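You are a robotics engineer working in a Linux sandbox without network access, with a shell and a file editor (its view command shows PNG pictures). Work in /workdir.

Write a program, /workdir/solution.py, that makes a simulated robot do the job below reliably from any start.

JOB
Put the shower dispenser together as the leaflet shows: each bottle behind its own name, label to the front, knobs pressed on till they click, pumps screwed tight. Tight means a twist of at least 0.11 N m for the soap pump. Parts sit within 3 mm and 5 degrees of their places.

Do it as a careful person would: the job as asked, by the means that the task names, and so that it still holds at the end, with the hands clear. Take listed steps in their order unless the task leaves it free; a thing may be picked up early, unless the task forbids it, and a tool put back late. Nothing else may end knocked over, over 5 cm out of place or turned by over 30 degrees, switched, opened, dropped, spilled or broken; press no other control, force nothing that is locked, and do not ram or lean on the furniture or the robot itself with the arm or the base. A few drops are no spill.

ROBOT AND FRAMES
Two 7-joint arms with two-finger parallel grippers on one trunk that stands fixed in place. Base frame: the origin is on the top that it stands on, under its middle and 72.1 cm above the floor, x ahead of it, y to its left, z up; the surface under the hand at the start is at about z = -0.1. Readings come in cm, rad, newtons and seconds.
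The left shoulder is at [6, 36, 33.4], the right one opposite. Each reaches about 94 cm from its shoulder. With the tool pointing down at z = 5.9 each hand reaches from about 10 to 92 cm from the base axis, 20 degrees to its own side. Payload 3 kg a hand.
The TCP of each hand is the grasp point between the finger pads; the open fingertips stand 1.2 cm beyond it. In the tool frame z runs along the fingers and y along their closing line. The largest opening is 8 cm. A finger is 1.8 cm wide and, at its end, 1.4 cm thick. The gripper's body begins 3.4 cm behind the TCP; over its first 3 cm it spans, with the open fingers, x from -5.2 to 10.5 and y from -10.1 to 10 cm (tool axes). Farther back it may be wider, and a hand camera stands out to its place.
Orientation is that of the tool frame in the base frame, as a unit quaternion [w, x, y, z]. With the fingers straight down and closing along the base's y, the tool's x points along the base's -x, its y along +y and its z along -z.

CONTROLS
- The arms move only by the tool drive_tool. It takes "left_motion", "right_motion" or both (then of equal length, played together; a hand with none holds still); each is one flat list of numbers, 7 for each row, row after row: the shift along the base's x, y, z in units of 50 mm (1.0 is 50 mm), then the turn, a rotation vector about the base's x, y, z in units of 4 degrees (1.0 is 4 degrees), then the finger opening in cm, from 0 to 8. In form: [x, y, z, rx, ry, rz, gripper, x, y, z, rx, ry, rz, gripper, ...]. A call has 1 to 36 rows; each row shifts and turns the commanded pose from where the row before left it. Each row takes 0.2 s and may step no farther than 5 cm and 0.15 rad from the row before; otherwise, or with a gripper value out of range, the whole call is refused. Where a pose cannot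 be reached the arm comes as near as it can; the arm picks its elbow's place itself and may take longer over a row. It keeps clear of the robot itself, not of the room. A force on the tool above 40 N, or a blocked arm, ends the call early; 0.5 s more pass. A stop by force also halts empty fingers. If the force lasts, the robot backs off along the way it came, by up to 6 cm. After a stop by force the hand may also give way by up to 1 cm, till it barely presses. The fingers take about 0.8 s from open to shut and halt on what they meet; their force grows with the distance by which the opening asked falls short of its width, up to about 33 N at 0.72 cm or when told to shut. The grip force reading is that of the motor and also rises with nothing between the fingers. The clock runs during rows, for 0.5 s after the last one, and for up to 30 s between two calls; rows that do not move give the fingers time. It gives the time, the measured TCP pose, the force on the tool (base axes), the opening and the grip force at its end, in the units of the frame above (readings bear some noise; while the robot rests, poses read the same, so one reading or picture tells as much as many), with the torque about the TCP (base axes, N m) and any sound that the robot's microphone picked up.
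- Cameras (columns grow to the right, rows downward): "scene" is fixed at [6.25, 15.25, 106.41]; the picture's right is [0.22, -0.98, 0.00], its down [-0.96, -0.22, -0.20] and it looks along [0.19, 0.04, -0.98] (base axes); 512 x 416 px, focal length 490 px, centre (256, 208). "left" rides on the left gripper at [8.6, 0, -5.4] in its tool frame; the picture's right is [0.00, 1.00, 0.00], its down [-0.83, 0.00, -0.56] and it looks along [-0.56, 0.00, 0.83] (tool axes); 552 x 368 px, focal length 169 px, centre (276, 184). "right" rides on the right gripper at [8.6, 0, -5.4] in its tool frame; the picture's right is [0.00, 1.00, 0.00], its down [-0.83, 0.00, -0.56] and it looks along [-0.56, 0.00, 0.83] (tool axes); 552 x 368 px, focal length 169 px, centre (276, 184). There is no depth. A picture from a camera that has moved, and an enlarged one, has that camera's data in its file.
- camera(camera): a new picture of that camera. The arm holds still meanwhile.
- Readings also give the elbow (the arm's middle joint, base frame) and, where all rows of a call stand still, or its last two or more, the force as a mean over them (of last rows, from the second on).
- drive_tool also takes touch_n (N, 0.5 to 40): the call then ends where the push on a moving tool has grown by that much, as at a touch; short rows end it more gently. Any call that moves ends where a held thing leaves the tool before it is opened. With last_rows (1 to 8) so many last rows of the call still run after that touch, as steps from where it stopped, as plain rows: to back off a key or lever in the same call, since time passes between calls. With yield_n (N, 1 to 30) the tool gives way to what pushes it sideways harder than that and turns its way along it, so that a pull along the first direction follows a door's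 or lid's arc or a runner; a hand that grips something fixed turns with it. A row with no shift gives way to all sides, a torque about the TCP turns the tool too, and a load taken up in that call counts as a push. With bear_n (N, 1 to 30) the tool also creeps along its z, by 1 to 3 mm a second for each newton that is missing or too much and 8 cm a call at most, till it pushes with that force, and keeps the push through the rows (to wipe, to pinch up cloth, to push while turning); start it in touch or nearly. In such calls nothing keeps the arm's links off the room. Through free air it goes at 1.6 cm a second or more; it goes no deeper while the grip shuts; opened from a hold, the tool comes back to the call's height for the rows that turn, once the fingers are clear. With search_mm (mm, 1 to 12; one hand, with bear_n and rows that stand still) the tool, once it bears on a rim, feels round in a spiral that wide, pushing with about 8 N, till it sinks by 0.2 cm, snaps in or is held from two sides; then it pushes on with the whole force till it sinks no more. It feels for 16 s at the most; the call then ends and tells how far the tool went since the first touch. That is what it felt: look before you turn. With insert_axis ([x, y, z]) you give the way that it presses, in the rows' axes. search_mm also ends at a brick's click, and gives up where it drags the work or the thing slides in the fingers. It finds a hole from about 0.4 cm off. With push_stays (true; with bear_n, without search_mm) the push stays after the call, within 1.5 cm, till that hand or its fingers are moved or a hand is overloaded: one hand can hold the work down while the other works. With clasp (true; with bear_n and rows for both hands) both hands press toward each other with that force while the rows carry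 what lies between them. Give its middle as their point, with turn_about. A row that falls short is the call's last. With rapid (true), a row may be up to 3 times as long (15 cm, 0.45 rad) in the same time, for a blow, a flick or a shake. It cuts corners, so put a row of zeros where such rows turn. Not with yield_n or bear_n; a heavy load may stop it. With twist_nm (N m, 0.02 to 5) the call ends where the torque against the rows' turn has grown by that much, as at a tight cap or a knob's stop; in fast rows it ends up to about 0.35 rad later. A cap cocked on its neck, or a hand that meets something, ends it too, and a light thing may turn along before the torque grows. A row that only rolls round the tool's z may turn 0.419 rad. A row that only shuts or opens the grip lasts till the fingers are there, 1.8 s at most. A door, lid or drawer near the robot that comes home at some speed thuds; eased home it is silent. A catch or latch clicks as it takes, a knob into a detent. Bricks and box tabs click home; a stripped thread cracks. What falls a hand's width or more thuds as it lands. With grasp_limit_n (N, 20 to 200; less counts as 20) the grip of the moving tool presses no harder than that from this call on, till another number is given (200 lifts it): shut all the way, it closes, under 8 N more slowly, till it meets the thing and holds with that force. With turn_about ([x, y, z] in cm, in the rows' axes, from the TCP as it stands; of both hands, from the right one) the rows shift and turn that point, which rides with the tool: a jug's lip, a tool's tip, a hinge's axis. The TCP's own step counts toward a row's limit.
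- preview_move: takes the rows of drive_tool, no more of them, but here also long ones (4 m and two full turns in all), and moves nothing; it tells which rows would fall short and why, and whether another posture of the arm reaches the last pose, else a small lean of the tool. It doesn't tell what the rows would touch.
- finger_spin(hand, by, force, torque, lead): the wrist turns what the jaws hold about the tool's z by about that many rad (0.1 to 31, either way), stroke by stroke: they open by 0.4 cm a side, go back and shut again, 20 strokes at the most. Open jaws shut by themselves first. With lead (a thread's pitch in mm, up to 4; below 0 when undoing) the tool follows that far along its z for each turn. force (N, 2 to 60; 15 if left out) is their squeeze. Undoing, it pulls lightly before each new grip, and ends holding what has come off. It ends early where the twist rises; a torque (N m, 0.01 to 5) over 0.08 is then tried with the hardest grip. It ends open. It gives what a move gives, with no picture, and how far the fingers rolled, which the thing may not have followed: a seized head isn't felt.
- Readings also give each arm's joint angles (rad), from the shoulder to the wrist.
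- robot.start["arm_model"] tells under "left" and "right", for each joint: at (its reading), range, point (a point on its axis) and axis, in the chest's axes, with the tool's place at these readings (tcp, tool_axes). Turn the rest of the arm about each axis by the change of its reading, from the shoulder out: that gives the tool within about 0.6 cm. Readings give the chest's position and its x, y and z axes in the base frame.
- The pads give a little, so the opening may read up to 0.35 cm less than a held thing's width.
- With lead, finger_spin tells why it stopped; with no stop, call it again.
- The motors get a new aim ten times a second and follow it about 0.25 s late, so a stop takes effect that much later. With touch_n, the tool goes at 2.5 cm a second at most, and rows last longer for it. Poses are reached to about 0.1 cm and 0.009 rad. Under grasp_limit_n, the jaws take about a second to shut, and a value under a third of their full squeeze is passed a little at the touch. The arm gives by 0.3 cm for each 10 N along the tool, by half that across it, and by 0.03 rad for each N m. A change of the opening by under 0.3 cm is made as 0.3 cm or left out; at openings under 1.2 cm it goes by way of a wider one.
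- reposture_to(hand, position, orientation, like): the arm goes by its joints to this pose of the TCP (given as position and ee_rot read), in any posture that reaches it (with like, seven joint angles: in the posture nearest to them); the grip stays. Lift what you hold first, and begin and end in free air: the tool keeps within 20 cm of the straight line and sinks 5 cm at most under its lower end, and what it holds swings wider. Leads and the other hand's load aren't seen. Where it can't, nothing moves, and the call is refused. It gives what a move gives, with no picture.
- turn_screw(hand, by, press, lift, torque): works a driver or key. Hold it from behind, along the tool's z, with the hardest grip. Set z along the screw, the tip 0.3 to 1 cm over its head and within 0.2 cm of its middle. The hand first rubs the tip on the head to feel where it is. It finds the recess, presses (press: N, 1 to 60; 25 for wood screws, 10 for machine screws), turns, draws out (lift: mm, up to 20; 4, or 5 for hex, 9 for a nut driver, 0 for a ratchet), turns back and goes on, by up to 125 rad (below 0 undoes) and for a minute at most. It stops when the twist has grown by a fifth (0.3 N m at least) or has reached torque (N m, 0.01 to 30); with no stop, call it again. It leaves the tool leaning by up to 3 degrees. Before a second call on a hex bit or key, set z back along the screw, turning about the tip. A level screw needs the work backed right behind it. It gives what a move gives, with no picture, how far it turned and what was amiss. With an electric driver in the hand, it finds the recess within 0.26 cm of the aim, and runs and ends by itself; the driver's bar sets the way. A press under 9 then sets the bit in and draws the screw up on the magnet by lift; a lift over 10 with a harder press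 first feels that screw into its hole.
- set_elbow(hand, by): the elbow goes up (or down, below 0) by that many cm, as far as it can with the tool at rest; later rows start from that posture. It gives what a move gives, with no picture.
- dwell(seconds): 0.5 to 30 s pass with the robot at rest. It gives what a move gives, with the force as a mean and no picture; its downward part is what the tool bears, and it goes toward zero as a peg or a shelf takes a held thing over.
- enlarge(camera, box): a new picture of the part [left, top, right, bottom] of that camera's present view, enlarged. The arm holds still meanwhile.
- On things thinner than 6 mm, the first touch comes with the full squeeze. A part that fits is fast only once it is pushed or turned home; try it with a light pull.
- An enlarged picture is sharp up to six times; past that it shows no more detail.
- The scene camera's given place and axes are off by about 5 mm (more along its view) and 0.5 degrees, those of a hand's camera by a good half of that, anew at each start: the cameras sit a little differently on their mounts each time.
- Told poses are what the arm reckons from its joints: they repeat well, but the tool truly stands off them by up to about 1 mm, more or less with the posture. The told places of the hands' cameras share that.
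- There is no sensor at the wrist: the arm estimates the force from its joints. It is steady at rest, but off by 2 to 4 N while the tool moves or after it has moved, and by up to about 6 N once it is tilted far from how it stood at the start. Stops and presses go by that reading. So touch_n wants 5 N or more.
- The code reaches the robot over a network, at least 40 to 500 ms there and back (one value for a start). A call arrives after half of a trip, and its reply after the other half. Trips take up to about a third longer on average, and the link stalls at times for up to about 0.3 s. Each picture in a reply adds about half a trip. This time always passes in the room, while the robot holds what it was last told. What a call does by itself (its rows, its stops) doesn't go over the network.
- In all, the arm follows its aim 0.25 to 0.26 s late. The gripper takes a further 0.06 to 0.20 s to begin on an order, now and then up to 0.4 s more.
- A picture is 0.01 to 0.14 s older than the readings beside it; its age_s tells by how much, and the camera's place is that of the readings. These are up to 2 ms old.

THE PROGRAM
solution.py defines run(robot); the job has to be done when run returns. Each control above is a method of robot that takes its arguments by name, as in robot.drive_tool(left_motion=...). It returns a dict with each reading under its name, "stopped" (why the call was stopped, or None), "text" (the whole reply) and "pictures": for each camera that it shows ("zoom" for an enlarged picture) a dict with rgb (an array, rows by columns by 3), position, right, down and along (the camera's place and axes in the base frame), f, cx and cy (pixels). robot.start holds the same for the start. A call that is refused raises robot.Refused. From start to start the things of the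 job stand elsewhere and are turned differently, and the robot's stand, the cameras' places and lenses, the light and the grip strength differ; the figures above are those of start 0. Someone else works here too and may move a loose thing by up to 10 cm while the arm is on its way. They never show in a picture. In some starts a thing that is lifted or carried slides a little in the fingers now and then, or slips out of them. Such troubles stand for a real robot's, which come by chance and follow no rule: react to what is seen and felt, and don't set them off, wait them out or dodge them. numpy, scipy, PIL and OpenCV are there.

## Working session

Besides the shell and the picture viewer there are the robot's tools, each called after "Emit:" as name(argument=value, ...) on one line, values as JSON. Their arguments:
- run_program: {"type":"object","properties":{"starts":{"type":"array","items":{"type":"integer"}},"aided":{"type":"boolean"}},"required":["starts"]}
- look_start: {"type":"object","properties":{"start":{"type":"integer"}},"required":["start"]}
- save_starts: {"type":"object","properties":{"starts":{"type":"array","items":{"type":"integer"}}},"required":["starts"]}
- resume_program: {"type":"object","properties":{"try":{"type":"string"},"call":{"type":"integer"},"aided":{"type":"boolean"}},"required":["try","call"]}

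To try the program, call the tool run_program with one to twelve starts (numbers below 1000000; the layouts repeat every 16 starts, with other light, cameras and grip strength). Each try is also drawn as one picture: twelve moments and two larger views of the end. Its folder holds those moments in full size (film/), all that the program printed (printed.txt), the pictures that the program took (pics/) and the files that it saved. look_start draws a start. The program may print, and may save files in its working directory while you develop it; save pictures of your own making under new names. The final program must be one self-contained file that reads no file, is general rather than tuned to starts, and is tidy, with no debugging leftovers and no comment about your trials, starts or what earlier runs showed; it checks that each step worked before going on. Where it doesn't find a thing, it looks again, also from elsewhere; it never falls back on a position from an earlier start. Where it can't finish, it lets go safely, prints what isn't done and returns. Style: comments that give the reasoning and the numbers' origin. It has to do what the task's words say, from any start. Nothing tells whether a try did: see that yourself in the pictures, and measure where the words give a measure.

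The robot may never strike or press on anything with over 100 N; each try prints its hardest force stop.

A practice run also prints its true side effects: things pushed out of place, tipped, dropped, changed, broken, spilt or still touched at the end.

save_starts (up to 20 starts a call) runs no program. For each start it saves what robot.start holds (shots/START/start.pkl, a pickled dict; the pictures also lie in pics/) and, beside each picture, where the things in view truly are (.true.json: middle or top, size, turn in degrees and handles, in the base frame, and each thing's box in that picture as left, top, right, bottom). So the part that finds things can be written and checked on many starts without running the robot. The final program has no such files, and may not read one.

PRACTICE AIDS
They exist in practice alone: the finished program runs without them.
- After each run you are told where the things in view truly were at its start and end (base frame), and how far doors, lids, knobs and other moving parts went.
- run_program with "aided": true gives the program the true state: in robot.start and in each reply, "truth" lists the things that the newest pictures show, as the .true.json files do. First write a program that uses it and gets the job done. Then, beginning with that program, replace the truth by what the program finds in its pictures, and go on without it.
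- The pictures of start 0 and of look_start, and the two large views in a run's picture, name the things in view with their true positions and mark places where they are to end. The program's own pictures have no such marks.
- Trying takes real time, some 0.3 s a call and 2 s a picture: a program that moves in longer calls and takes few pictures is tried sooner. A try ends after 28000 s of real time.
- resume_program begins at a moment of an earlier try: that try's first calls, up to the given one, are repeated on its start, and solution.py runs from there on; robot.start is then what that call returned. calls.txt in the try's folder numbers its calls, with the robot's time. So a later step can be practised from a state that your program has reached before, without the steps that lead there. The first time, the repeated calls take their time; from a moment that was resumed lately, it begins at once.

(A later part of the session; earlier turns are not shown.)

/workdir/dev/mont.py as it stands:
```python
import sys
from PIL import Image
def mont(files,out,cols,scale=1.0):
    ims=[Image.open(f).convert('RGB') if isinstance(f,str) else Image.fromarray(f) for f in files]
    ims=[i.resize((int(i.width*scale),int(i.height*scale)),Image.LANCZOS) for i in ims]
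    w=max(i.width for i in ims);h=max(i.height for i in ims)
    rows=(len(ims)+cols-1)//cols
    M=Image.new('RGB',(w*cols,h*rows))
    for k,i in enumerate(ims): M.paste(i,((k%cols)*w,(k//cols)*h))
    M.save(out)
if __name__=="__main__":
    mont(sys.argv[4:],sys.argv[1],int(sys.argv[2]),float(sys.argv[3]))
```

```bash
cd /workdir && cat src/60_body.py
```

```text
# ---------------------------------------------------------------------------
# Moving
# ---------------------------------------------------------------------------

class Trouble(Exception):
    """A step did not work out. The job then looks again and repeats it."""


class NoWay(Trouble):
    """A move cannot be made; nothing has been touched."""


class Bump(Trouble):
    """A move through what should be free air has been stopped."""


def other_than(hand):
    return HANDS[hand == "left"]


def between(one, other, share):
    twist = turn_vector(other[:3, :3] @ one[:3, :3].T)
    return frame(one[:3, 3] + share * (other[:3, 3] - one[:3, 3]), turn(share * twist) @ one[:3, :3])


def load_balls(shape, grip):
    """Balls over a held part's surface, in the tool frame."""
    points = np.unique(np.round(shape.points / 1.5), axis=0, return_index=True)[1]
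    return np.c_[apply(grip, shape.points[points]), np.full(len(points), 0.3)]


class Body:
    """The robot, with its latest readings. It knows the room and keeps the arms clear of it."""

    WALL_GAP = 2.5          # the walls are known to about 1.5 cm
    TRAVEL_GAP = 2.5        # between a travelling hand, or its load, and other things
    ARM_GAP = 9.0           # between the two arms: reposture_to wants about 8 cm ...
    NEAR_GAP = 4.5          # ... and drive_tool about 4
    BUMP = 12.0             # N: twice what the force estimate may be off by in a tilting move

    def __init__(self, robot, room):
        self.robot, self.room = robot, room
        self.readings = dict(robot.start)
        self.arms = {hand: Arm(robot.start, hand) for hand in HANDS}
        self.asked = {hand: 8.0 for hand in HANDS}      # the opening that each hand was last told
        self.load = {hand: None for hand in HANDS}      # (thing, its pose in the tool frame)
        self.trail = {hand: [] for hand in HANDS}       # tool poses that lead back to travelling height
        self.fixed = [(STAND, np.eye(4)), (BOOM, BOOM_POSE)] \
            + [(FOOT, shift(*arm.shoulder[:2])) for arm in self.arms.values()]
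        self.fixed_blocks = Blocks(self.fixed)
        self.feet = {hand: Blocks([foot]) for hand, foot in zip(HANDS, self.fixed[2:])}
        self.random = np.random.default_rng(0)
        self.still = True
        self.catches = 0        # how many knobs have been heard to snap on, and not to pop off again

    def call(self, control, **arguments):
        try:
            reply = getattr(self.robot, control)(**arguments)
        except self.robot.Refused as refusal:
            raise NoWay(f"{control} was refused: {refusal}") from None
        self.readings.update(reply)
        self.still = control == "dwell"
        heard = "".join(line for line in reply["text"].splitlines() if line.startswith("heard"))
        self.catches += heard.count("snap") - heard.count("pop")
        for hand, load in self.load.items():
            if load:
                part, grip = load
                part.pose = self.tool(hand) @ grip
                empty = self.opening(hand) < 0.5 * part.width_at(inverse(grip))
                if empty or "left the tool" in (reply["stopped"] or ""):
                    self.load[hand] = None
                    part.lose()
                    raise Trouble(f"the {part.name} slipped out of the fingers")
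        return reply

    def settle(self):
        """The arm creeps on by about half a millimetre after a move."""
        if not self.still:
            self.call("dwell", seconds=0.5)

    def joints(self, hand):
        return np.array(self.readings[f"{hand}_joint angles"], float)

    def opening(self, hand):
        return self.readings[f"{hand}_gripper_width"]

    def force(self, hand):
        return np.array(self.readings[f"{hand}_ft_force"], float)

    def tool(self, hand):
        axes = Rotation.from_quat(np.roll(self.readings[f"{hand}_ee_rot"], -1)).as_matrix()
        return frame(self.readings[f"{hand}_position"], axes)

    def balls(self, hand, joints=None):
        """Arm and hand together, for each posture."""
        joints = self.joints(hand) if joints is None else joints
        arm = self.arms[hand]
        parts = arm.balls(joints), carried(arm.tool_pose(joints), HAND_HULL)
        return np.hstack([part[0] for part in parts]), np.hstack([part[1] for part in parts])

    # -- clearance ----------------------------------------------------------

    def tool_gaps(self, poses, balls, blocks, floor=0.0):
        """Gaps from balls that ride on the tool to the table, to the things on it and to the robot's fixed parts."""
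        centres, radii = carried(poses, balls)
        above = (centres[..., 2] - radii).min(1) - self.room.level - floor
        return np.array([above, blocks.gap(centres, radii), self.fixed_blocks.gap(centres, radii)])

    def tool_gap(self, poses, balls, blocks, floor=0.0):
        return self.tool_gaps(poses, balls, blocks, floor).min(0)

    def travel_slack(self, poses, balls, blocks):
        return self.tool_gap(poses, balls, blocks, self.room.cruise) - self.TRAVEL_GAP

    def arm_slack(self, hand, joints, blocks, travelling):
        return self.arm_slacks(hand, joints, blocks, travelling).min(0)

    def arm_slacks(self, hand, joints, blocks, travelling):
        """How much more room than needed the arm has from walls, things and the robot's own parts."""
        arm = self.arms[hand]
        centres, radii = self.balls(hand, joints)
        links = np.r_[arm.ball_links, np.full(len(HAND_HULL), 7)]

        def of(first, last):
            chosen = (links >= first) & (links <= last)
            return centres[:, chosen], radii[chosen]

        outer = of(2, 6)
        body = carried(arm.tool_pose(joints), HAND_BALLS)
        foot = self.feet[other_than(hand)]
        shoulder = self.arms[other_than(hand)].shoulder[None, None], np.array([10.0])
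        return np.array([self.room.wall_gap(*of(2, 7)) - self.WALL_GAP,
                         (outer[0][..., 2] - outer[1]).min(1) - travelling * self.room.cruise - 2,
                         blocks.gap(*of(2, 5)) - 1.5, blocks.gap(*of(6, 6)) - 0.3,
                         self.fixed_blocks.gap(*outer) - 1.5, self.fixed_blocks.gap(*body) - 2.3,
                         foot.gap(*outer, 13.0) - (self.ARM_GAP if travelling else self.NEAR_GAP),
                         ball_gap(of(2, 7), shoulder) - travelling * self.ARM_GAP,
                         foot.gap(*body, 8.0) - (self.NEAR_GAP if travelling else 3.0),
                         ball_gap(of(0, 1), of(5, 6)) - 1, ball_gap(of(0, 3), body) - 1.5])

    def travel_balls(self, hand):
        balls = [HAND_BALLS, finger_balls(self.opening(hand))]
        if self.load[hand]:
            balls.append(load_balls(self.load[hand][0].shape, self.load[hand][1]))
        return np.vstack(balls)

    def surroundings(self, *but):
        return self.room.blocks([*but, *(load[0] for load in self.load.values() if load)])

    # -- choosing postures ----------------------------------------------------

    def strain(self, hand, joints, slack):
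        return self.arms[hand].awkwardness(joints) + 0.25 * np.maximum(3 - slack, 0) ** 2

    def follow(self, hand, lines, blocks, travelling=True):
        """The best postures along each line of tool poses: (costs, joints). No way costs infinity."""
        arm, lines = self.arms[hand], np.array(lines)
        costs, chosen = np.full(len(lines), np.inf), np.zeros(lines.shape[:2] + (7,))
        if not len(lines):
            return costs, chosen
        if len(lines) > 100:    # in lots, to spare memory
            lots = [self.follow(hand, lines[k:k + 100], blocks, travelling) for k in range(0, len(lines), 100)]
            return tuple(np.concatenate(column) for column in zip(*lots))
        seeds = [np.vstack([self.joints(hand), arm.seeds(line[0], 0 if travelling else 10, self.random)])
                 for line in lines]
        owner = np.repeat(np.arange(len(lines)), len(seeds[0]))
        path, cost = np.vstack(seeds)[:, None], np.zeros(len(owner))
        for k in range(lines.shape[1]):
            joints, good = arm.solve(lines[owner, k], path[:, -1])
            if k:
                good &= np.abs(joints - path[:, -1])[:, :6].max(1) < 0.7
            if not good.any():
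                return costs, chosen
            slack = np.full(len(good), -1.0)
            slack[good] = self.arm_slack(hand, joints[good], blocks, travelling)
            cost = np.maximum(cost, self.strain(hand, joints, slack))
            good = slack > 0
            path, cost, owner = np.hstack([path, joints[:, None]])[good], cost[good], owner[good]
            if not good.any():
                return costs, chosen
        cost += 0.1 * np.abs(path[:, -1] - self.joints(hand)).max(1)
        for k in np.argsort(-cost):
            costs[owner[k]], chosen[owner[k]] = cost[k], path[k, 1:]
        return costs, chosen

    def dips(self, hand, goals, heights, openings, blocks):
        """Like follow, for going straight up from each tool pose among the things."""
        costs, chosen = np.full(len(goals), np.inf), np.zeros((len(goals), 2, 7))
        poses = np.repeat(goals[:, None], 2 + int(max(heights) / 2), 1)
        poses[..., 2, 3] += np.linspace(0, heights, poses.shape[1]).T

        def gaps(lines, balls):
            return self.tool_gap(lines.reshape(-1, 4, 4), balls, blocks).reshape(len(lines), -1).min(1)

        body, fingers = gaps(poses, HAND_BALLS), np.zeros(len(goals))
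        for opening in set(openings):
            fingers[openings == opening] = gaps(poses[openings == opening], finger_balls(opening))
        free = (body > 0.5) & (fingers > 0)
        costs[free], chosen[free] = self.follow(hand, poses[free][:, [0, -1]], blocks, False)
        return costs + np.maximum(1.8 - body, 0), chosen

    def way_out(self, hand, joints, pairs):
        """Postures, joined by straight tool moves, from one among the things to one fit for travel; or None.

        pairs: balls that ride on the tool, each lot with the blocks that it has to keep off."""
        arm, ways, count = self.arms[hand], [(0.0, [joints])], 150
        both, blocks = np.vstack([balls for balls, _ in pairs]), pairs[0][1]

        def gaps(poses):
            return np.min([self.tool_gap(poses, *pair) for pair in pairs], 0)

        least_gap = min(0.8, gaps(arm.tool_pose(joints))[0] - 0.1)
        least_slack = min(0.0, self.arm_slack(hand, joints, blocks, False)[0] - 0.1)
        # Straight up if that is roomy; else random legs, each round going on from the best ends so far.
        for tries in (4, count, count, count):
            parents = self.random.integers(len(ways), size=tries)
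            now, cost = np.array([ways[k][1][-1] for k in parents]), np.array([ways[k][0] for k in parents])
            starts = arm.tool_pose(now)
            wild = self.random.uniform(0, 1, (tries, 1)) * (np.arange(tries)[:, None] > 3)
            moves, twists = wild * self.random.normal(0, 8, (tries, 3)), wild * self.random.normal(0, 0.3, (tries, 3))
            centres, radii = carried(starts, both)
            short = self.room.level + self.room.cruise + self.TRAVEL_GAP - (centres[..., 2] - radii).min(1)
            stretch = 1 + wild[:, 0] * np.where(np.arange(tries) % 3 == 2, -1, 0.25)
            moves[:, 2] = (np.maximum(short, 0) + 2.5) * stretch
            moves[:4, 2] += (0, 2, 4, 6)
            cost += 0.03 * np.linalg.norm(moves, axis=1) + 0.5 * np.linalg.norm(twists, axis=1)
            alive = np.arange(tries)
            for share in np.linspace(0.1, 1, 10):
                poses = starts[alive]
                poses[:, :3, :3] = Rotation.from_rotvec(share * twists[alive]).as_matrix() @ poses[:, :3, :3]
                poses[:, :3, 3] += share * moves[alive]
                moved, good = arm.solve(poses, now[alive], rounds=12)
                slack, gap = self.arm_slack(hand, moved, blocks, False), gaps(poses)
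                good &= (np.abs(moved - now[alive]).max(1) < 0.3) & (slack > least_slack) & (gap > least_gap)
                now[alive] = moved
                cost[alive] += 0.1 * (self.strain(hand, moved, slack) + 2 * np.maximum(2 - gap, 0))
                alive = alive[good]
                if not len(alive):
                    break
            else:
                slack = np.minimum(self.arm_slack(hand, now[alive], blocks, True),
                                   self.travel_slack(arm.tool_pose(now[alive]), both, blocks))
                if slack.max() > 0:
                    k = min(alive[slack > 0], key=lambda k: cost[k] + 0.5 * arm.awkwardness(now[k]))
                    return ways[parents[k]][1] + [now[k]]
                best = alive[np.argsort(cost[alive] - 0.3 * slack)[:8]]
                ways = ways[:1] + [(cost[k], ways[parents[k]][1] + [now[k]]) for k in best]
        return None

    def free_steps(self, hand, poses, blocks, balls):
        """How many of these tool poses, which lead on from the present one, the arm can pass through."""
        arm, joints = self.arms[hand], [self.joints(hand)]
        for pose in poses:
            reached, good = arm.solve(pose, joints[-1:])
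            if not good[0]:
                break
            joints.append(reached[0])
        joints = np.array(joints)
        slacks = np.array([self.arm_slack(hand, joints, blocks, False),
                           self.tool_gap(arm.tool_pose(joints), balls, blocks) - 0.8,
                           ball_gap(self.balls(hand, joints), self.balls(other_than(hand))) - self.NEAR_GAP])
        return int(np.cumprod(np.all(slacks >= np.minimum(slacks[:, :1] - 0.1, 0), 0)).sum()) - 1

    def is_free(self, hand, goal):
        """Whether the tool, with its load, can go straight from here to a pose close by."""
        poses = [between(self.tool(hand), goal, k / 6) for k in range(1, 7)]
        return self.free_steps(hand, poses, self.surroundings(), self.travel_balls(hand)) == len(poses)

    def can_glide(self, hand, poses):
        """Ask the robot itself whether it can go through these poses, since its own limits are what counts."""
        rows = []
        for here, there in zip([self.tool(hand), *poses], poses):
            leg = np.r_[(there[:3, 3] - here[:3, 3]) / 5, np.degrees(turn_vector(there[:3, :3] @ here[:3, :3].T)) / 4]
            rows += [*(leg / 4).tolist(), self.asked[hand]] * 4
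        text = self.robot.preview_move(**{f"{hand}_motion": rows})["text"]
        if "fall short" in text: print('   preview', text[:260]) #DEV
        return "fall short" not in text

    # -- moves ----------------------------------------------------------------

    def swing(self, hand, route, splits=3):
        """Go along a route. False if the arm took another posture on the way, for which the rest wasn't planned."""
        for joints in route:
            halves = [(self.joints(hand) + joints) / 2, joints]
            poses = self.arms[hand].tool_pose(np.linspace(self.joints(hand), joints, 20))
            # reposture_to is free to choose its way and knows no walls; short legs leave it little choice.
            tilting = np.linalg.norm(np.diff(poses[:, 2, :3], axis=0), axis=1).sum()
            if tilting > (0.6 if self.load[hand] else 1.2):
                as_planned = self.swing(hand, halves, splits)
            else:
                try:
                    self.call("reposture_to", hand=hand, position=poses[-1, :3, 3].tolist(), like=joints.tolist(),
                              orientation=np.roll(Rotation.from_matrix(poses[-1, :3, :3]).as_quat(), 1).tolist())
                    as_planned = True
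                    if np.abs(self.joints(hand) - joints).max() > 0.3: print('   POSTURE', joints, self.joints(hand)) #DEV
                except NoWay:
                    # A leg that the robot refuses may yet go in shorter ones.
                    if not splits:
                        raise
                    as_planned = self.swing(hand, halves, splits - 1)
            if self.readings["stopped"]:
                raise Bump(self.readings["stopped"])
            if not as_planned or (np.abs(self.joints(hand) - joints).max() > 0.3 and joints is not route[-1]):
                return False
        return True

    def make_way(self, hand, passing, working, thorough):
        """Take the other arm away if it is near postures that this one will travel through or work in."""
        idle = other_than(hand)
        centres, radii = self.balls(hand, np.array([*passing, *working]))
        margins = np.array([self.ARM_GAP] * len(passing) + [self.NEAR_GAP] * len(working))
        swept = centres.reshape(1, -1, 3), (margins[:, None] + radii).ravel()
        now = ball_gap(self.balls(idle), swept)[0]
        if now > 2:
            return
        foot = shift(*self.arms[idle].shoulder[:2])
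        spots = [[foot @ spin(z=bearing) @ shift(out, 0, high) @ pointing_down(0)]
                 for bearing in rad(np.arange(-100, 101, 20)) for out in (32, 42, 52) for high in (34, 48)]
        costs, joints = self.follow(idle, spots, self.surroundings())
        gaps, beside = np.array([[ball_gap(self.balls(idle, posture), other)[0] for other in (swept, self.balls(hand))]
                                 for posture in joints[:, 0]]).T
        costs = np.where((gaps > now + 0.5) & (beside > self.ARM_GAP),
                         costs - 0.3 * np.minimum(gaps, 16) - 2 * np.minimum(gaps, 2), np.inf)
        for rank, k in enumerate(np.argsort(costs)[:6]):
            route = np.isfinite(costs[k]) and Router(self, idle, joints[k, 0]).route(thorough and rank > 3)
            with contextlib.suppress(NoWay):
                if route and self.swing(idle, route):
                    return

    def travel(self, hand, goal, then=(), thorough=False):
        """Go through free air to a posture. then: postures that will follow, which need room too."""
        for either in HANDS:
            self.rise(either)
        for _ in range(3):
            route = Router(self, hand, goal, alone=True).route(thorough)
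            if route:
                legs = zip([self.joints(hand)] + route, route)
                self.make_way(hand, [joints for leg in legs for joints in np.linspace(*leg, 10)], then, thorough)
                route = Router(self, hand, goal).route(thorough, route[:-1])
            if not route:
                break
            if self.swing(hand, route):
                return
        raise NoWay(f"no clear way for the {hand} arm")

    def descend(self, hand, poses):
        """Go in among the things, slowly enough to stop at a touch, and remember the way back."""
        for pose in poses:
            self.trail[hand].append(self.tool(hand))
            self.glide(hand, pose, touch_n=self.BUMP)
        self.trail[hand].append(self.tool(hand))

    def rise(self, hand):
        """Go back the way the hand came, and on until hand and load are fit for travel."""
        trail, self.trail[hand] = self.trail[hand], []
        if trail and trail[-1][2, 3] > self.tool(hand)[2, 3] + 0.2:
            # No part weighs near 12 N, so a load that pulls back that hard is caught on something.
            if self.step(hand, UP * (trail[-1][2, 3] - self.tool(hand)[2, 3]), touch_n=self.BUMP)["stopped"] \
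                    and self.load[hand]:
                raise Trouble(f"the {self.release(hand).name} is stuck")
        for pose in trail[::-1]:
            if apart(pose, self.tool(hand)) > 0.5 or angle_between(pose, self.tool(hand)) > 0.05:
                if not self.gets_to(hand, pose):
                    break
        for _ in range(4):
            balls, blocks = self.travel_balls(hand), self.surroundings()
            if self.travel_slack(self.tool(hand)[None], balls, blocks)[0] >= -0.5:
                return
            way = self.way_out(hand, self.joints(hand), [(balls, blocks)])
            poses = self.arms[hand].tool_pose(way[1:]) if way else [shift(z=3.0) @ self.tool(hand)]
            all(self.gets_to(hand, pose, touch_n=self.BUMP) for pose in poses)

    def gets_to(self, hand, goal, **options):
        """A straight move that may fail."""
        stopped = self.step_to(hand, goal, **options)["stopped"]
        return not stopped and apart(self.tool(hand), goal) < 1.0 and angle_between(self.tool(hand), goal) < 0.1

    def step(self, hand, move=(0, 0, 0), twist=(0, 0, 0), speed=12.0, rate=0.6, wait=0, **options):
        """Shift (cm) and turn (rad) the tool evenly, at speed cm/s or rate rad/s; then wait some rows."""
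        count = int(np.ceil(max(np.linalg.norm(move) / speed, np.linalg.norm(twist) / rate, 0.1) / 0.2))
        count = min(count, 36 - wait)
        row = [*np.divide(move, 5 * count), *np.degrees(twist) / (4 * count), self.asked[hand]]
        rows = row * count + [0, 0, 0, 0, 0, 0, self.asked[hand]] * wait
        return self.call("drive_tool", **{f"{hand}_motion": [float(v) for v in rows]}, **options)

    def step_to(self, hand, goal, **options):
        here = self.tool(hand)
        return self.step(hand, goal[:3, 3] - here[:3, 3], turn_vector(goal[:3, :3] @ here[:3, :3].T), **options)

    def glide(self, hand, goal, **options):
        """A straight move that should meet nothing."""
        reply = self.step_to(hand, goal, **options)
        if reply["stopped"]:
            raise Bump(reply["stopped"])
        if apart(self.tool(hand), goal) > 1.0:
            raise Trouble(f"the {hand} hand fell short of its goal")

    def glide_exactly(self, hand, goal, within=0.04):
        """One move ends up to a millimetre off; small further ones take up the rest."""
        for _ in range(3):
            self.glide(hand, goal, speed=4.0, wait=2)
            if apart(self.tool(hand), goal) < within and angle_between(self.tool(hand), goal) < within / 8:
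                break

    def set_opening(self, hand, width, **options):
        self.asked[hand] = float(np.clip(width, 0, 8))
        return self.step(hand, **options)

    def release(self, hand, spare=1.0):
        """Let go of the load, and return it."""
        (part, grip), self.load[hand] = self.load[hand], None
        self.set_opening(hand, max(part.span_at(inverse(grip)), self.opening(hand)) + spare, wait=3)
        return part
```

```bash
cd /workdir && awk '/checkpoint 1 /{f=1} f' runs/044_start1022/log.txt | grep -v "trial\|checkpoint [tx]\|label\|legs\|seek" | cut -c1-150 | head -175
```

```text
checkpoint 1 call 151
find shampoo bottle 0.69 [12.33 6.21 -0.08 yaw -176.1 tilt 0.0]
take shampoo bottle right 1.25 [0.00 0.00 10.70 yaw -60.0 tilt 162.8] [1.36 0.18 0.01 2.48 0.32 0.72 0.51]
find shampoo bottle 0.74 [12.29 6.14 -0.08 yaw -86.5 tilt 0.0]
   width 2.38
   grip [-0.08  0.06  0.05] [0.24 0.39 0.61] 0.82
   no way reposture_to was refused: it found no way there; nothing moved
   station [24.44 1.85 -0.07 yaw -48.0 tilt 0.0]
   grip [-0.01  0.02 -0.  ] [-0.04 -0.08  0.14] 0.82
   lowered [-0.11 0.10 -0.08 yaw -0.1 tilt 0.2] [ 0.3 -0.8  3.3] True
take shampoo bottle left 0.21 [0.00 0.00 10.70 yaw -150.0 tilt 180.0] [ 1.08  0.03 -0.    2.76  0.    0.34  0.76]
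find shampoo bottle 0.69 [24.31 1.89 -0.10 yaw -48.5 tilt 0.0]
   width 2.38
   grip [-0.14  0.07  0.12] [0.04 0.59 0.39] 0.84
INDUCED caddy belief [36.16 -12.90 -0.07 yaw -78.7 tilt 0.0]
shampoo bottle: the shampoo bottle slipped out of the fingers
TROUBLE at call 213
examined shampoo bottle 0.8 [43.07 -12.92 2.45 yaw 177.9 tilt 90.2]
RELAY
take shampoo bottle right 14.23 [-1.40 0.00 4.00 yaw -94.0 tilt 91.1] [0.42 0.33 0.04 2.6  0.05 0.22 1.44]
   confirm [43.02 -12.86 2.57 yaw 141.9 tilt 90.5] 0.86
   width 5.6
   station [60.23 -43.63 2.53 yaw -108.7 tilt 90.0]
   lowered [0.01 0.02 -0.01 yaw -0.1 tilt 0.2] [ 0.   0.2 -0.1] True
examined shampoo bottle 0.77 [59.70 -43.32 2.42 yaw 175.7 tilt 89.9]
RELAY
take shampoo bottle right 1.62 [-1.40 0.00 6.50 yaw -0.0 tilt 125.6] [-1.05  0.73  0.65  2.12  0.29  0.63 -2.11]
   confirm [59.74 -43.40 2.52 yaw 103.9 tilt 90.3] 0.77
   width 5.21
   grip [ 0.05 -0.06  0.08] [ 0.01  0.48 -0.41] 0.84
   station [21.99 -14.46 -0.07 yaw -168.7 tilt 0.0]
   grip [-0.03 -0.02  0.  ] [ 0.05  0.01 -0.04] 0.84
   lowered [-0.09 0.04 1.56 yaw 0.5 tilt 0.2] [ 0.7  2.2 -1.5] True
shampoo bottle: something is under the shampoo bottle
TROUBLE at call 302
   station [46.02 28.04 -0.07 yaw -18.7 tilt 0.0]
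   grip [-0.01  0.02 -0.02] [ 0.02 -0.01  0.17] 0.82
   lowered [0.02 0.05 -0.07 yaw -0.0 tilt 0.3] [-2.1 -1.8  1.9] True
take shampoo bottle right 0.17 [0.00 0.00 10.70 yaw -0.0 tilt 180.0] [ 1.01  0.93 -0.    1.24  0.    0.98 -1.8 ]
find shampoo bottle 0.77 [46.21 28.00 -0.10 yaw -18.6 tilt 0.0]
   width 2.22
   grip [-0.09 -0.08  0.11] [-0.19  0.39 -0.7 ] 0.84
shampoo bottle: the shampoo bottle slipped out of the fingers
TROUBLE at call 336
examined shampoo bottle 0.7 [37.06 -5.08 -0.22 yaw 112.8 tilt 0.4]
find shampoo bottle 0.24 [37.04 -4.91 -0.09 yaw -157.2 tilt 0.0]
   confirm [36.99 -4.75 -0.09 yaw -155.0 tilt 0.9] 0.75
find shampoo bottle 0.36 [37.08 -4.96 -0.10 yaw -157.4 tilt 0.9]
find shampoo bottle 0.0 None
   confirm [37.12 -5.00 -0.11 yaw -158.6 tilt 0.6] 0.83
find shampoo bottle 0.0 [37.07 -5.09 -0.12 yaw -157.7 tilt 0.6]
   confirm [37.10 -5.12 -0.12 yaw -157.5 tilt 0.6] 0.81
find shampoo bottle 0.43 [37.01 -5.08 -0.12 yaw -157.9 tilt 0.6]
take shampoo bottle left 0.1 [0.00 0.00 10.70 yaw -60.0 tilt 180.0] [ 1.01  0.3  -0.08  2.35  0.07  0.49  1.77]
find shampoo bottle 0.41 [37.04 -5.08 -0.13 yaw -67.8 tilt 0.6]
   width 2.38
   grip [-0.15  0.08  0.07] [ 0.45 -0.25 -0.02] 0.76
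   caddy [0.04 -0.11 -0.02 yaw 0.0 tilt 0.0] 0.24 [-0.03 -0.91 0.03 yaw 2.7 tilt 0.0] 0.24
shampoo bottle: the caddy is not where it was
TROUBLE at call 396
find caddy 0.69 [30.34 -16.57 -0.08 yaw -77.7 tilt 0.0]
   caddy [-0.01 0.05 -0.00 yaw -0.1 tilt 0.0] 0.73 [-0.02 0.05 0.00 yaw -0.2 tilt 0.0] 0.74
   grip [ 0.05 -0.01  0.01] [-0.24  0.31  1.03] 0.84
   lowered [0.05 0.08 -0.09 yaw -0.1 tilt 0.3] [0.  0.9 0.1] True
   caddy [-0.03 -0.02 -0.01 yaw -0.1 tilt 0.0] 0.74 [-0.03 -0.02 -0.01 yaw -0.1 tilt 0.0] 0.74
   seat shampoo bottle [0.02 -0.00 -0.01 yaw 0.2 tilt 0.0] 0.82 [0.02 0.02 -0.08 yaw -0.1 tilt 0.2] 0.83
checkpoint 2 call 423
find conditioner bottle 0.75 [24.34 13.72 -0.08 yaw 114.2 tilt 0.0]
take conditioner bottle right 1.07 [0.00 0.00 10.70 yaw -90.0 tilt 162.8] [1.11 0.41 0.06 2.12 0.24 0.85 0.57]
find conditioner bottle 0.79 [24.40 13.67 -0.09 yaw -65.9 tilt 0.0]
   width 2.22
   grip [-0.07 -0.05  0.05] [-0.23  0.03 -0.65] 0.82
   caddy [0.07 0.10 0.01 yaw 0.0 tilt 0.0] 0.76 [0.07 0.10 0.01 yaw 0.0 tilt 0.0] 0.76
   grip [ 0.01  0.01 -0.  ] [ 0.09  0.19 -0.12] 0.81
   lowered [-0.07 0.07 -0.03 yaw 0.0 tilt 0.4] [-0.4  3.1  1.3] True
   caddy [-0.12 0.00 0.02 yaw 0.1 tilt 0.0] 0.74 [-0.12 0.00 0.02 yaw 0.1 tilt 0.0] 0.75
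   seat conditioner bottle [-0.04 0.01 0.00 yaw 0.3 tilt 0.0] 0.84 [-0.09 -0.01 0.07 yaw 0.1 tilt 0.1] 0.85
checkpoint 3 call 465
find body wash bottle 0.75 [13.82 -3.95 -0.10 yaw -84.8 tilt 0.0]
take body wash bottle left 0.84 [0.00 0.00 10.70 yaw 90.0 tilt 180.0] [ 1.38  0.08  0.    2.7   0.    0.36 -1.67]
find body wash bottle 0.74 [13.90 -4.01 -0.14 yaw -85.0 tilt 0.0]
   width 2.22
   grip [-0.03 -0.07 -0.03] [ 0.11 -0.18 -1.09] 0.82
body wash bottle: the body wash bottle slipped out of the fingers
TROUBLE at call 492
examined body wash bottle 0.79 [54.04 43.55 2.48 yaw 158.3 tilt 90.2]
RELAY
take body wash bottle left 11.9 [0.00 1.40 4.00 yaw -90.0 tilt 82.6] [ 0.13  0.48 -0.3   2.38  0.11  0.24  0.96]
   confirm [54.11 43.46 2.52 yaw 158.3 tilt 90.0] 0.86
   width 5.21
   grip [-0.05 -0.01  0.06] [ 0.02  0.11 -0.04] 0.85
   station [51.16 25.18 2.53 yaw 162.2 tilt 90.0]
   grip [ 0.05  0.04 -0.  ] [-0.08 -0.03 -0.13] 0.85
   lowered [-0.03 -0.10 -0.02 yaw 0.0 tilt 0.0] [ 0.   1.1 -0.4] True
examined body wash bottle 0.77 [51.23 25.21 2.44 yaw 162.1 tilt 89.7]
RELAY
take body wash bottle left 1.63 [0.00 1.40 6.50 yaw 90.0 tilt 134.2] [-0.23  0.55  0.13  2.19  0.8   0.95  0.49]
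   confirm [51.21 25.25 2.34 yaw 162.1 tilt 88.1] 0.82
   width 5.21
   grip [-0.12  0.1   0.08] [ 0.33  1.84 -0.34] 0.83
body wash bottle: the body wash bottle slipped out of the fingers
TROUBLE at call 574
examined body wash bottle 0.21 [67.06 31.86 0.41 yaw -169.4 tilt 62.8]
examined body wash bottle 0.38 [58.99 32.10 5.55 yaw -172.9 tilt 136.7]
examined body wash bottle 0.23 [65.20 31.63 -3.06 yaw -174.2 tilt 31.3]
examined body wash bottle 0.34 [57.46 31.49 2.75 yaw 168.7 tilt 95.6]
examined body wash bottle 0.31 [59.46 31.39 5.16 yaw -86.3 tilt 142.5]
examined body wash bottle 0.33 [60.18 31.55 5.01 yaw -177.1 tilt 147.4]
examined body wash bottle 0.35 [59.95 31.54 5.12 yaw -86.4 tilt 141.4]
body wash bottle: the body wash bottle is nowhere to be seen
TROUBLE at call 729
examined body wash bottle 0.27 [64.84 32.43 -2.65 yaw -177.1 tilt 30.6]
examined body wash bottle 0.32 [57.38 32.05 5.26 yaw -169.6 tilt 126.7]
examined body wash bottle 0.3 [59.63 31.42 5.11 yaw -85.5 tilt 142.8]
examined body wash bottle 0.48 [67.74 32.03 2.42 yaw 170.9 tilt 89.4]
RELAY
take body wash bottle left 2.41 [0.00 1.40 6.50 yaw -90.0 tilt 117.0] [ 0.32  0.6  -0.25  2.4  -0.17 -0.3   0.37]
   confirm [67.68 31.98 2.49 yaw -86.6 tilt 89.5] 0.53
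   width 5.21
   grip [-0.02  0.04  0.19] [-0.38  0.08 -0.16] 0.48
   station [24.05 5.83 -0.07 yaw -77.8 tilt 0.0]
   grip [0.02 0.   0.  ] [ 1.16 -0.49  0.02] 0.52
   lowered [0.08 0.05 1.40 yaw 0.2 tilt 0.4] [ 1.1  4.4 -2.5] True
body wash bottle: something is under the body wash bottle
TROUBLE at call 842
   station [22.90 17.78 -0.07 yaw -107.8 tilt 0.0]
   grip [ 1.26 -0.01 -0.47] [-0.37  4.18  0.49] 0.47
body wash bottle: the body wash bottle has slid in the fingers, so its way is planned anew
TROUBLE at call 850
   POSTURE [ 0.83  0.03  0.    2.42 -0.01  1.73  0.  ] [ 0.49  0.03  0.34  2.42 -0.01  1.73  0.01]
   station [22.90 17.78 -0.07 yaw -137.8 tilt 0.0]
   grip [-0.   -0.05  0.01] [ 0.37 -0.89  0.75] 0.41
   lowered [0.00 -0.02 1.81 yaw -0.0 tilt 0.3] [ 2.   2.5 -3.6] True
body wash bottle: something is under the body wash bottle
TROUBLE at call 861
   station [52.45 44.73 -0.07 yaw 162.2 tilt 0.0]
   grip [ 1.06  0.01 -0.3 ] [-5.45 15.99  2.47] 0.48
body wash bottle: the body wash bottle has slid in the fingers, so its way is planned anew
TROUBLE at call 870
   station [24.05 5.83 -0.07 yaw -77.8 tilt 0.0]
   grip [ 0.01 -0.02 -0.  ] [ 0.13  1.11 -1.83] 0.43
body wash bottle: the left hand fell short of its goal
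TROUBLE at call 879
   station [10.04 -15.61 -0.07 yaw -77.8 tilt 0.0]
   grip [ 0.33  0.03 -0.07] [-0.48  1.79  1.01] 0.5
   lowered [0.02 -0.11 1.35 yaw 0.0 tilt 0.6] [ 0.2  2.3 -2.3] True
body wash bottle: something is under the body wash bottle
TROUBLE at call 895
   station [40.51 43.58 -0.07 yaw -107.8 tilt 0.0]
   grip [ 0.74  0.07 -1.07] [ 6.31  7.83 -3.36] 0.66
body wash bottle: the body wash bottle has slid in the fingers, so its way is planned anew
TROUBLE at call 904
   station [10.04 -15.61 -0.07 yaw -77.8 tilt 0.0]
   grip [-0.02 -0.02 -0.08] [-0.53 -0.61  0.15] 0.7
   lowered [0.14 0.10 2.05 yaw -0.0 tilt 0.5] [ 0.8  2.7 -1.8] True
body wash bottle: something is under the body wash bottle
TROUBLE at call 914
   station [52.45 44.73 -0.07 yaw -167.8 tilt 0.0]
   grip [ 0.27  0.05 -1.1 ] [0.33 3.35 0.07] 0.81
body wash bottle: the body wash bottle has slid in the fingers, so its way is planned anew
TROUBLE at call 923
   station [53.60 32.79 -0.07 yaw 12.2 tilt 0.0]
   grip [-0.02  0.    0.02] [-0.01 -0.04  0.02] 0.8
body wash bottle: stopped in row 2 (left hand): the force on the tool passed its limit at 40 N (the readings are from after the stop); the commanded p
TROUBLE at call 933
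find caddy 0.72 [30.42 -16.54 -0.07 yaw -77.9 tilt 0.0]
   station [52.45 44.73 -0.07 yaw 162.1 tilt 0.0]
   grip [ 0.2   0.01 -0.13] [-0.04  2.12  0.17] 0.87
body wash bottle: the body wash bottle slipped out of the fingers
TROUBLE at call 948
examined body wash bottle 0.29 [53.01 59.65 2.98 yaw -168.8 tilt 95.5]
examined body wash bottle 0.6 [53.51 58.24 2.48 yaw -171.7 tilt 89.9]
RELAY
take body wash bottle left 3.14 [-0.00 -1.40 6.50 yaw -90.0 tilt 134.2] [ 0.89  0.92 -0.94  2.3  -0.09  0.42 -1.23]
   confirm [53.65 58.16 2.41 yaw -171.8 tilt 88.8] 0.84
```

```bash
cd /workdir && sed -n 1,150p src/55_kit.py
```

```text
# ---------------------------------------------------------------------------
# The kit: how each part is held and where it belongs
# ---------------------------------------------------------------------------

def pointing_down(yaw, pitch=0.0):
    """Tool axes with the fingers down. The hand camera looks along the heading yaw; pitch lowers its gaze."""
    return spin(z=yaw) @ spin(y=np.pi + pitch)


ALL_ROUND = rad(np.arange(0, 360, 30))
HALF_TURNS = (0, np.pi)
# A hand may lean about its closing line, which helps near an arm's foot and beside tall things.
LEANS = (0, 0.3, -0.3, 0.6, -0.6)
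FINE_LEANS = (*LEANS, 0.15, -0.15, 0.45, -0.45, 0.8, -0.8)


def holds_at(places, yaws, leans=LEANS):
    """(cost, tool pose in the part's frame) for each (x, y, z, cost) place of the grasp point."""
    return [(cost + 3 * abs(lean), shift(x, y, z) @ pointing_down(yaw, lean))
            for x, y, z, cost in places for yaw in yaws for lean in leans]


def resting(shape, axes):
    """The pose of a shape that is turned like this, on the table's top and centred on the origin."""
    corners = apply(axes, shape.corners[shape.corners[:, 2] >= 0])
    return shift(*-corners.mean(0)[:2], -corners[:, 2].min()) @ axes


def lying(shape, roll=0.0, lean=np.pi / 2):
    return resting(shape, spin(y=lean) @ spin(z=roll))


def hand_uppermost(rests, hold):
    return max(rests, key=lambda rest: np.min(HAND_BALLS[:, :3] @ (rest @ hold)[2, :3]))


# Where to take a part that has fallen over: (distance above its axis, height on the part, cost).
# The distance keeps the fingertips off the table, and the palm off a bottle's body.
FALLEN_GRASPS = {BOTTLE: [(1.4, 6.5, 0), (1.4, 4.0, 0.3), (0, 10.7, 1.0)],
                 KNOB: [(0.55, 1.7, 0), (0.55, 1.0, 0.5), (0, 0.4, 0)],
                 PUMP: [(0.2, 1.2, 0), (0.4, -3.0, 3.0), (0.7, -6.0, 4.0)]}
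# (height, width): below that height a part has another width than where it is usually held.
LOWER_WIDTHS = {BOTTLE: [(9.0, 5.2)], PUMP: [(-1.0, 0.5), (2.6, 3.2)]}
# Less good holds for tight corners: a knob off the pads' middle, a bottle from the side, the dish by an end.
SPARE_HOLDS = {KNOB: [(cost, spin(z=yaw) @ hold) for yaw in rad(np.arange(0, 360, 6)) for cost, hold in
                      holds_at([(x, 0, 1.65, 1.0) for x in (0.5, -0.5)], [0], np.arange(-0.9, 0.91, 0.15))],
               BOTTLE: holds_at([(0, 0, 10.7, 0)], ALL_ROUND + rad(15), (*LEANS, 0.9, -0.9, -1.2)),
               DISH: holds_at([(x, 0, 1.8, 1.5) for x in (9.25, -9.25)], rad([90, -90]), LEANS[:3])}


class Part(Thing):
    """A thing that goes into the dispenser."""

    STEEPEST = 0.35     # rad: tilted farther than this it counts as fallen

    def __init__(self, name, shape, colour, rests, period, width, holds, seats, entry):
        super().__init__(name, shape, colour, rests, period)
        self.width = width          # between the fingers, in its usual holds
        self.holds = self.roomy(holds, 0.1)
        self.fallen = False         # whether it lies so that its usual holds are no use
        self.seats = seats          # poses in the caddy's frame, all equally right
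        self.entry = entry          # how far above its seat it can first touch something
        self.seat = None            # its pose in the caddy's frame, once it is in there
        self.done = False           # seen in its seat and, for a knob or a pump, made fast
        self.doubts = 0             # how often it has looked wrong there
        self.clicked = False        # of a knob
        self.turned = 0.0           # of a pump: how far down its thread it is (rad)
        self.clues = np.zeros(4)    # of a bottle, for each side from the front on: 1 has the label, -1 is bare

    def width_at(self, hold):
        return next((width for height, width in LOWER_WIDTHS.get(self.shape, []) if hold[2, 3] < height), self.width)

    def span_at(self, hold):
        """The room that it takes between fingers 2.2 cm wide, which is more if they cross it aslant."""
        skew = np.arcsin(min(abs(hold[2, 1]), 0.99))
        return round(min(self.width_at(hold) / np.cos(skew) + 2.2 * np.tan(skew), 2 * self.shape.radius), 1)

    def is_firm(self, hold):
        """Whether this hold is good for more than pulling the part out of a corner."""
        return abs(hold[2, 1]) < 0.2 and hold[2, 3] > -1

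    def is_ready(self, hold):
        """Whether it can go straight to its seat like this. A pump has to be held by its head for that."""
        return self.facing and self.is_firm(hold) and not (self.fallen and self.shape is PUMP)

    def roomy(self, holds, least):
        """Those of the holds that leave this much room between the part and the hand's body or camera."""
        gaps = Blocks([(self.shape, np.eye(4))]).gap(*carried(np.array([hold for _, hold in holds]), HAND_BALLS))
        return list(itertools.compress(holds, gaps > least))

    def present_holds(self, cornered):
        if not self.fallen:
            return self.roomy(self.holds + SPARE_HOLDS.get(self.shape, []) * cornered, 0.1)
        return [(cost, hold) for cost, hold in self.roomy(self.fallen_holds(cornered), 0.4)
                if tilt(self.pose @ hold) > 1.9 and self.span_at(hold) < 6.7]

    def fallen_holds(self, cornered):
        """It is best taken with the hand leaning toward its top, so that the hand can also stand it up."""
        sides = ALL_ROUND[::3] if self.shape is BOTTLE else ALL_ROUND if tilt(self.pose) > 2.7 else \
            np.arctan2(self.pose[2, 1], self.pose[2, 0]) + np.array([0, 0.3, -0.3] if cornered else [0])
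        skews = np.arange(-3, 4) * 0.3 if cornered and tilt(self.pose) < 2.7 and self.shape is not KNOB else [0]
        holds = [(cost + 2.5 * abs(lean - 0.8) + 4 * abs(skew) ** 0.3,
                  spin(z=side) @ shift(x, 0, z) @ spin(x=skew) @ pointing_down(yaw, lean * np.cos(yaw)))
                 for side in sides for x, z, cost in FALLEN_GRASPS[self.shape] for skew in skews
                 for yaw in HALF_TURNS for lean in np.arange(0.05, 3.0, 0.3 if skew else 0.15)]
        if cornered and self.shape is KNOB:     # it is small enough to be pinched any way round
            above = inverse(self.pose) @ frame(self.middle + 0.6 * UP)
            holds += [(5 + abs(lean), above @ pointing_down(yaw, lean))
                      for yaw in rad(np.arange(0, 360, 8)) for lean in np.arange(-1, 1.01, 0.125)]
        return holds

    def stopovers(self, hold):
        """(cost, pose on the table) of the ways to leave the fallen part if this hold cannot stand it up."""
        # Lying in the open it offers better holds. A knob let go leaning by less than 40 degrees rights itself.
        rolls = rad(np.arange(0, 360, 90 if self.shape is BOTTLE else 10))
        return [(cost, hand_uppermost([lying(self.shape, roll, lean) for roll in rolls], hold))
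                for lean, cost in [(np.pi / 2, 8)] + [(0.45, 2), (2.1, 10)] * (self.shape is KNOB)]

    @property
    def facing(self):
        """Whether it is known which side is its front."""
        return self.shape is not BOTTLE or self.clues[0] > self.clues[1:].max() + 0.3


class Slab(Part):
    """The dish or the bar. Fallen, it is taken by one end, turned over in the air and laid down far end first."""

    STEEPEST = 0.5

    def width_at(self, hold):
        by_rim = abs(hold[1, 3]) > 1.65 or abs(hold[0, 3]) > 9
        return self.width if by_rim else np.ptp(self.shape.corners[:, 1:] @ hold[1:3, 1])

    def span_at(self, hold):
        return round(self.width_at(hold), 1)

    def is_firm(self, hold):
        return np.abs(hold[1:3, 1]).max() > 0.95

    def is_ready(self, hold):
        return self.is_firm(hold) and not self.fallen

    def fallen_holds(self, cornered):
        holds = []
        for side in ALL_ROUND[::1 if cornered else 3]:
            middle = frame(self.shape.middle) @ spin(x=side)
            # On edge the pads have to cover the dish's rim; else they go as deep as the table lets them.
            above = 1.5 if abs(np.sin(side)) > 0.95 else 1.5 - np.ptp(self.shape.corners @ middle[:3, 2]) / 2
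            holds += [(2.5 * abs(lean - 1.1) + (8.2 - x) / 2 + 4 * abs(np.sin(2 * side)),
                       middle @ spin(z=end) @ shift(x, 0, above) @ pointing_down(yaw, lean * np.cos(yaw)))
```

```bash
cd /workdir/runs/044_start1022 && ls ex_* && ls v*.jpg | tr '\n' ' ' | tail -c 1500; grep "TRUTH.*body" trace.txt | tail -32 | cut -c1-200 | awk 'NR%2'
```

```text
ex_1020.pkl
ex_1037.pkl
ex_1054.pkl
ex_1071.pkl
ex_234.pkl
ex_273.pkl
ex_356.pkl
ex_511.pkl
ex_553.pkl
ex_593.pkl
ex_605.pkl
ex_623.pkl
ex_662.pkl
ex_686.pkl
ex_705.pkl
ex_722.pkl
ex_747.pkl
ex_759.pkl
ex_789.pkl
ex_811.pkl
ex_969.pkl
ex_982.pkl
25_pick.jpg v026_grip.jpg v027_grip.jpg v028_grip.jpg v029_pick.jpg v030_grip.jpg v031_exam.jpg v032_exam.jpg v033_exam.jpg v034_pick.jpg v035_pick.jpg v036_pick.jpg v037_pick.jpg v038_pick.jpg v039_pick.jpg v040_grip.jpg v041_caddy.jpg v042_grip.jpg v043_caddy.jpg v044_seat.jpg v045_pick.jpg v046_pick.jpg v047_grip.jpg v048_caddy.jpg v049_grip.jpg v050_caddy.jpg v051_seat.jpg v052_pick.jpg v053_pick.jpg v054_grip.jpg v055_exam.jpg v056_exam.jpg v057_exam.jpg v058_pick.jpg v059_grip.jpg v060_grip.jpg v061_exam.jpg v062_exam.jpg v063_exam.jpg v064_pick.jpg v065_grip.jpg v066_exam.jpg v067_exam.jpg v068_exam.jpg v069_exam.jpg v070_exam.jpg v071_exam.jpg v072_exam.jpg v073_exam.jpg v074_exam.jpg v075_exam.jpg v076_exam.jpg v077_exam.jpg v078_exam.jpg v079_exam.jpg v080_exam.jpg v081_exam.jpg v082_exam.jpg v083_exam.jpg v084_exam.jpg v085_exam.jpg v086_exam.jpg v087_exam.jpg v088_exam.jpg v089_exam.jpg v090_exam.jpg v091_exam.jpg v092_exam.jpg v093_exam.jpg v094_exam.jpg v095_exam.jpg v096_exam.jpg v097_exam.jpg v098_exam.jpg v099_pick.jpg v100_grip.jpg v101_grip.jpg v102_grip.jpg v103_grip.jpg v104_grip.jpg v105_grip.jpg v106_grip.jpg v107_grip.jpg v108_grip.jpg v109_grip.jpg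 v110_grip.jpg v111_grip.jpg v112_exam.jpg v113_exam.jpg v114_exam.jpg v115_exam.jpg v116_exam.jpg v117_exam.jpg v118_pick.jpg v119_grip.jpg v120_exam.jpg v121_exam.jpg v122_exam.jpg v123_exam.jpg v124_exam.jpg v125_exam.jpg v126_exam.jpg v127_exam.jpg v128_exam.jpg v129_exam.jpg v130_exam.jpg v131_exam.jpg    TRUTH body wash bottle [64.6, 32.5, 2.6] -87.0 90
   TRUTH body wash bottle [64.6, 31.9, 21.6] -87.0 90
   TRUTH body wash bottle [24.1, 5.8, 20.2] -78.0 179
   TRUTH body wash bottle [22.6, 17.9, 21.6] -109.0 180
   TRUTH body wash bottle [22.9, 17.7, 11.8] -138.0 176
   TRUTH body wash bottle [52.6, 45.0, 21.4] 162.0 178
   TRUTH body wash bottle [45.1, 27.8, 34.2] -138.0 172
   TRUTH body wash bottle [24.7, 5.9, 12.3] -72.0 165
   TRUTH body wash bottle [9.7, -12.4, 18.5] -78.0 175
   TRUTH body wash bottle [29.2, 1.2, 31.0] -92.0 172
   TRUTH body wash bottle [9.5, -11.4, 18.8] -75.0 172
   TRUTH body wash bottle [43.3, 37.7, 23.6] -147.0 175
   TRUTH body wash bottle [47.4, 30.1, 24.7] -21.0 177
   TRUTH body wash bottle [49.2, 36.4, 29.6] -115.0 178
   TRUTH body wash bottle [54.4, 52.3, 2.4] -172.0 90
   TRUTH body wash bottle [61.0, 56.3, 3.1] -80.0 89
```

```bash
cd /workdir/runs/044_start1022 && python ../../dev/mont.py /tmp/m.png 3 0.7 v066_exam.jpg v067_exam.jpg v068_exam.jpg v069_exam.jpg v070_exam.jpg v071_exam.jpg v096_exam.jpg v097_exam.jpg v098_exam.jpg v099_pick.jpg v100_grip.jpg v101_grip.jpg
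```

```text
(no output)
```

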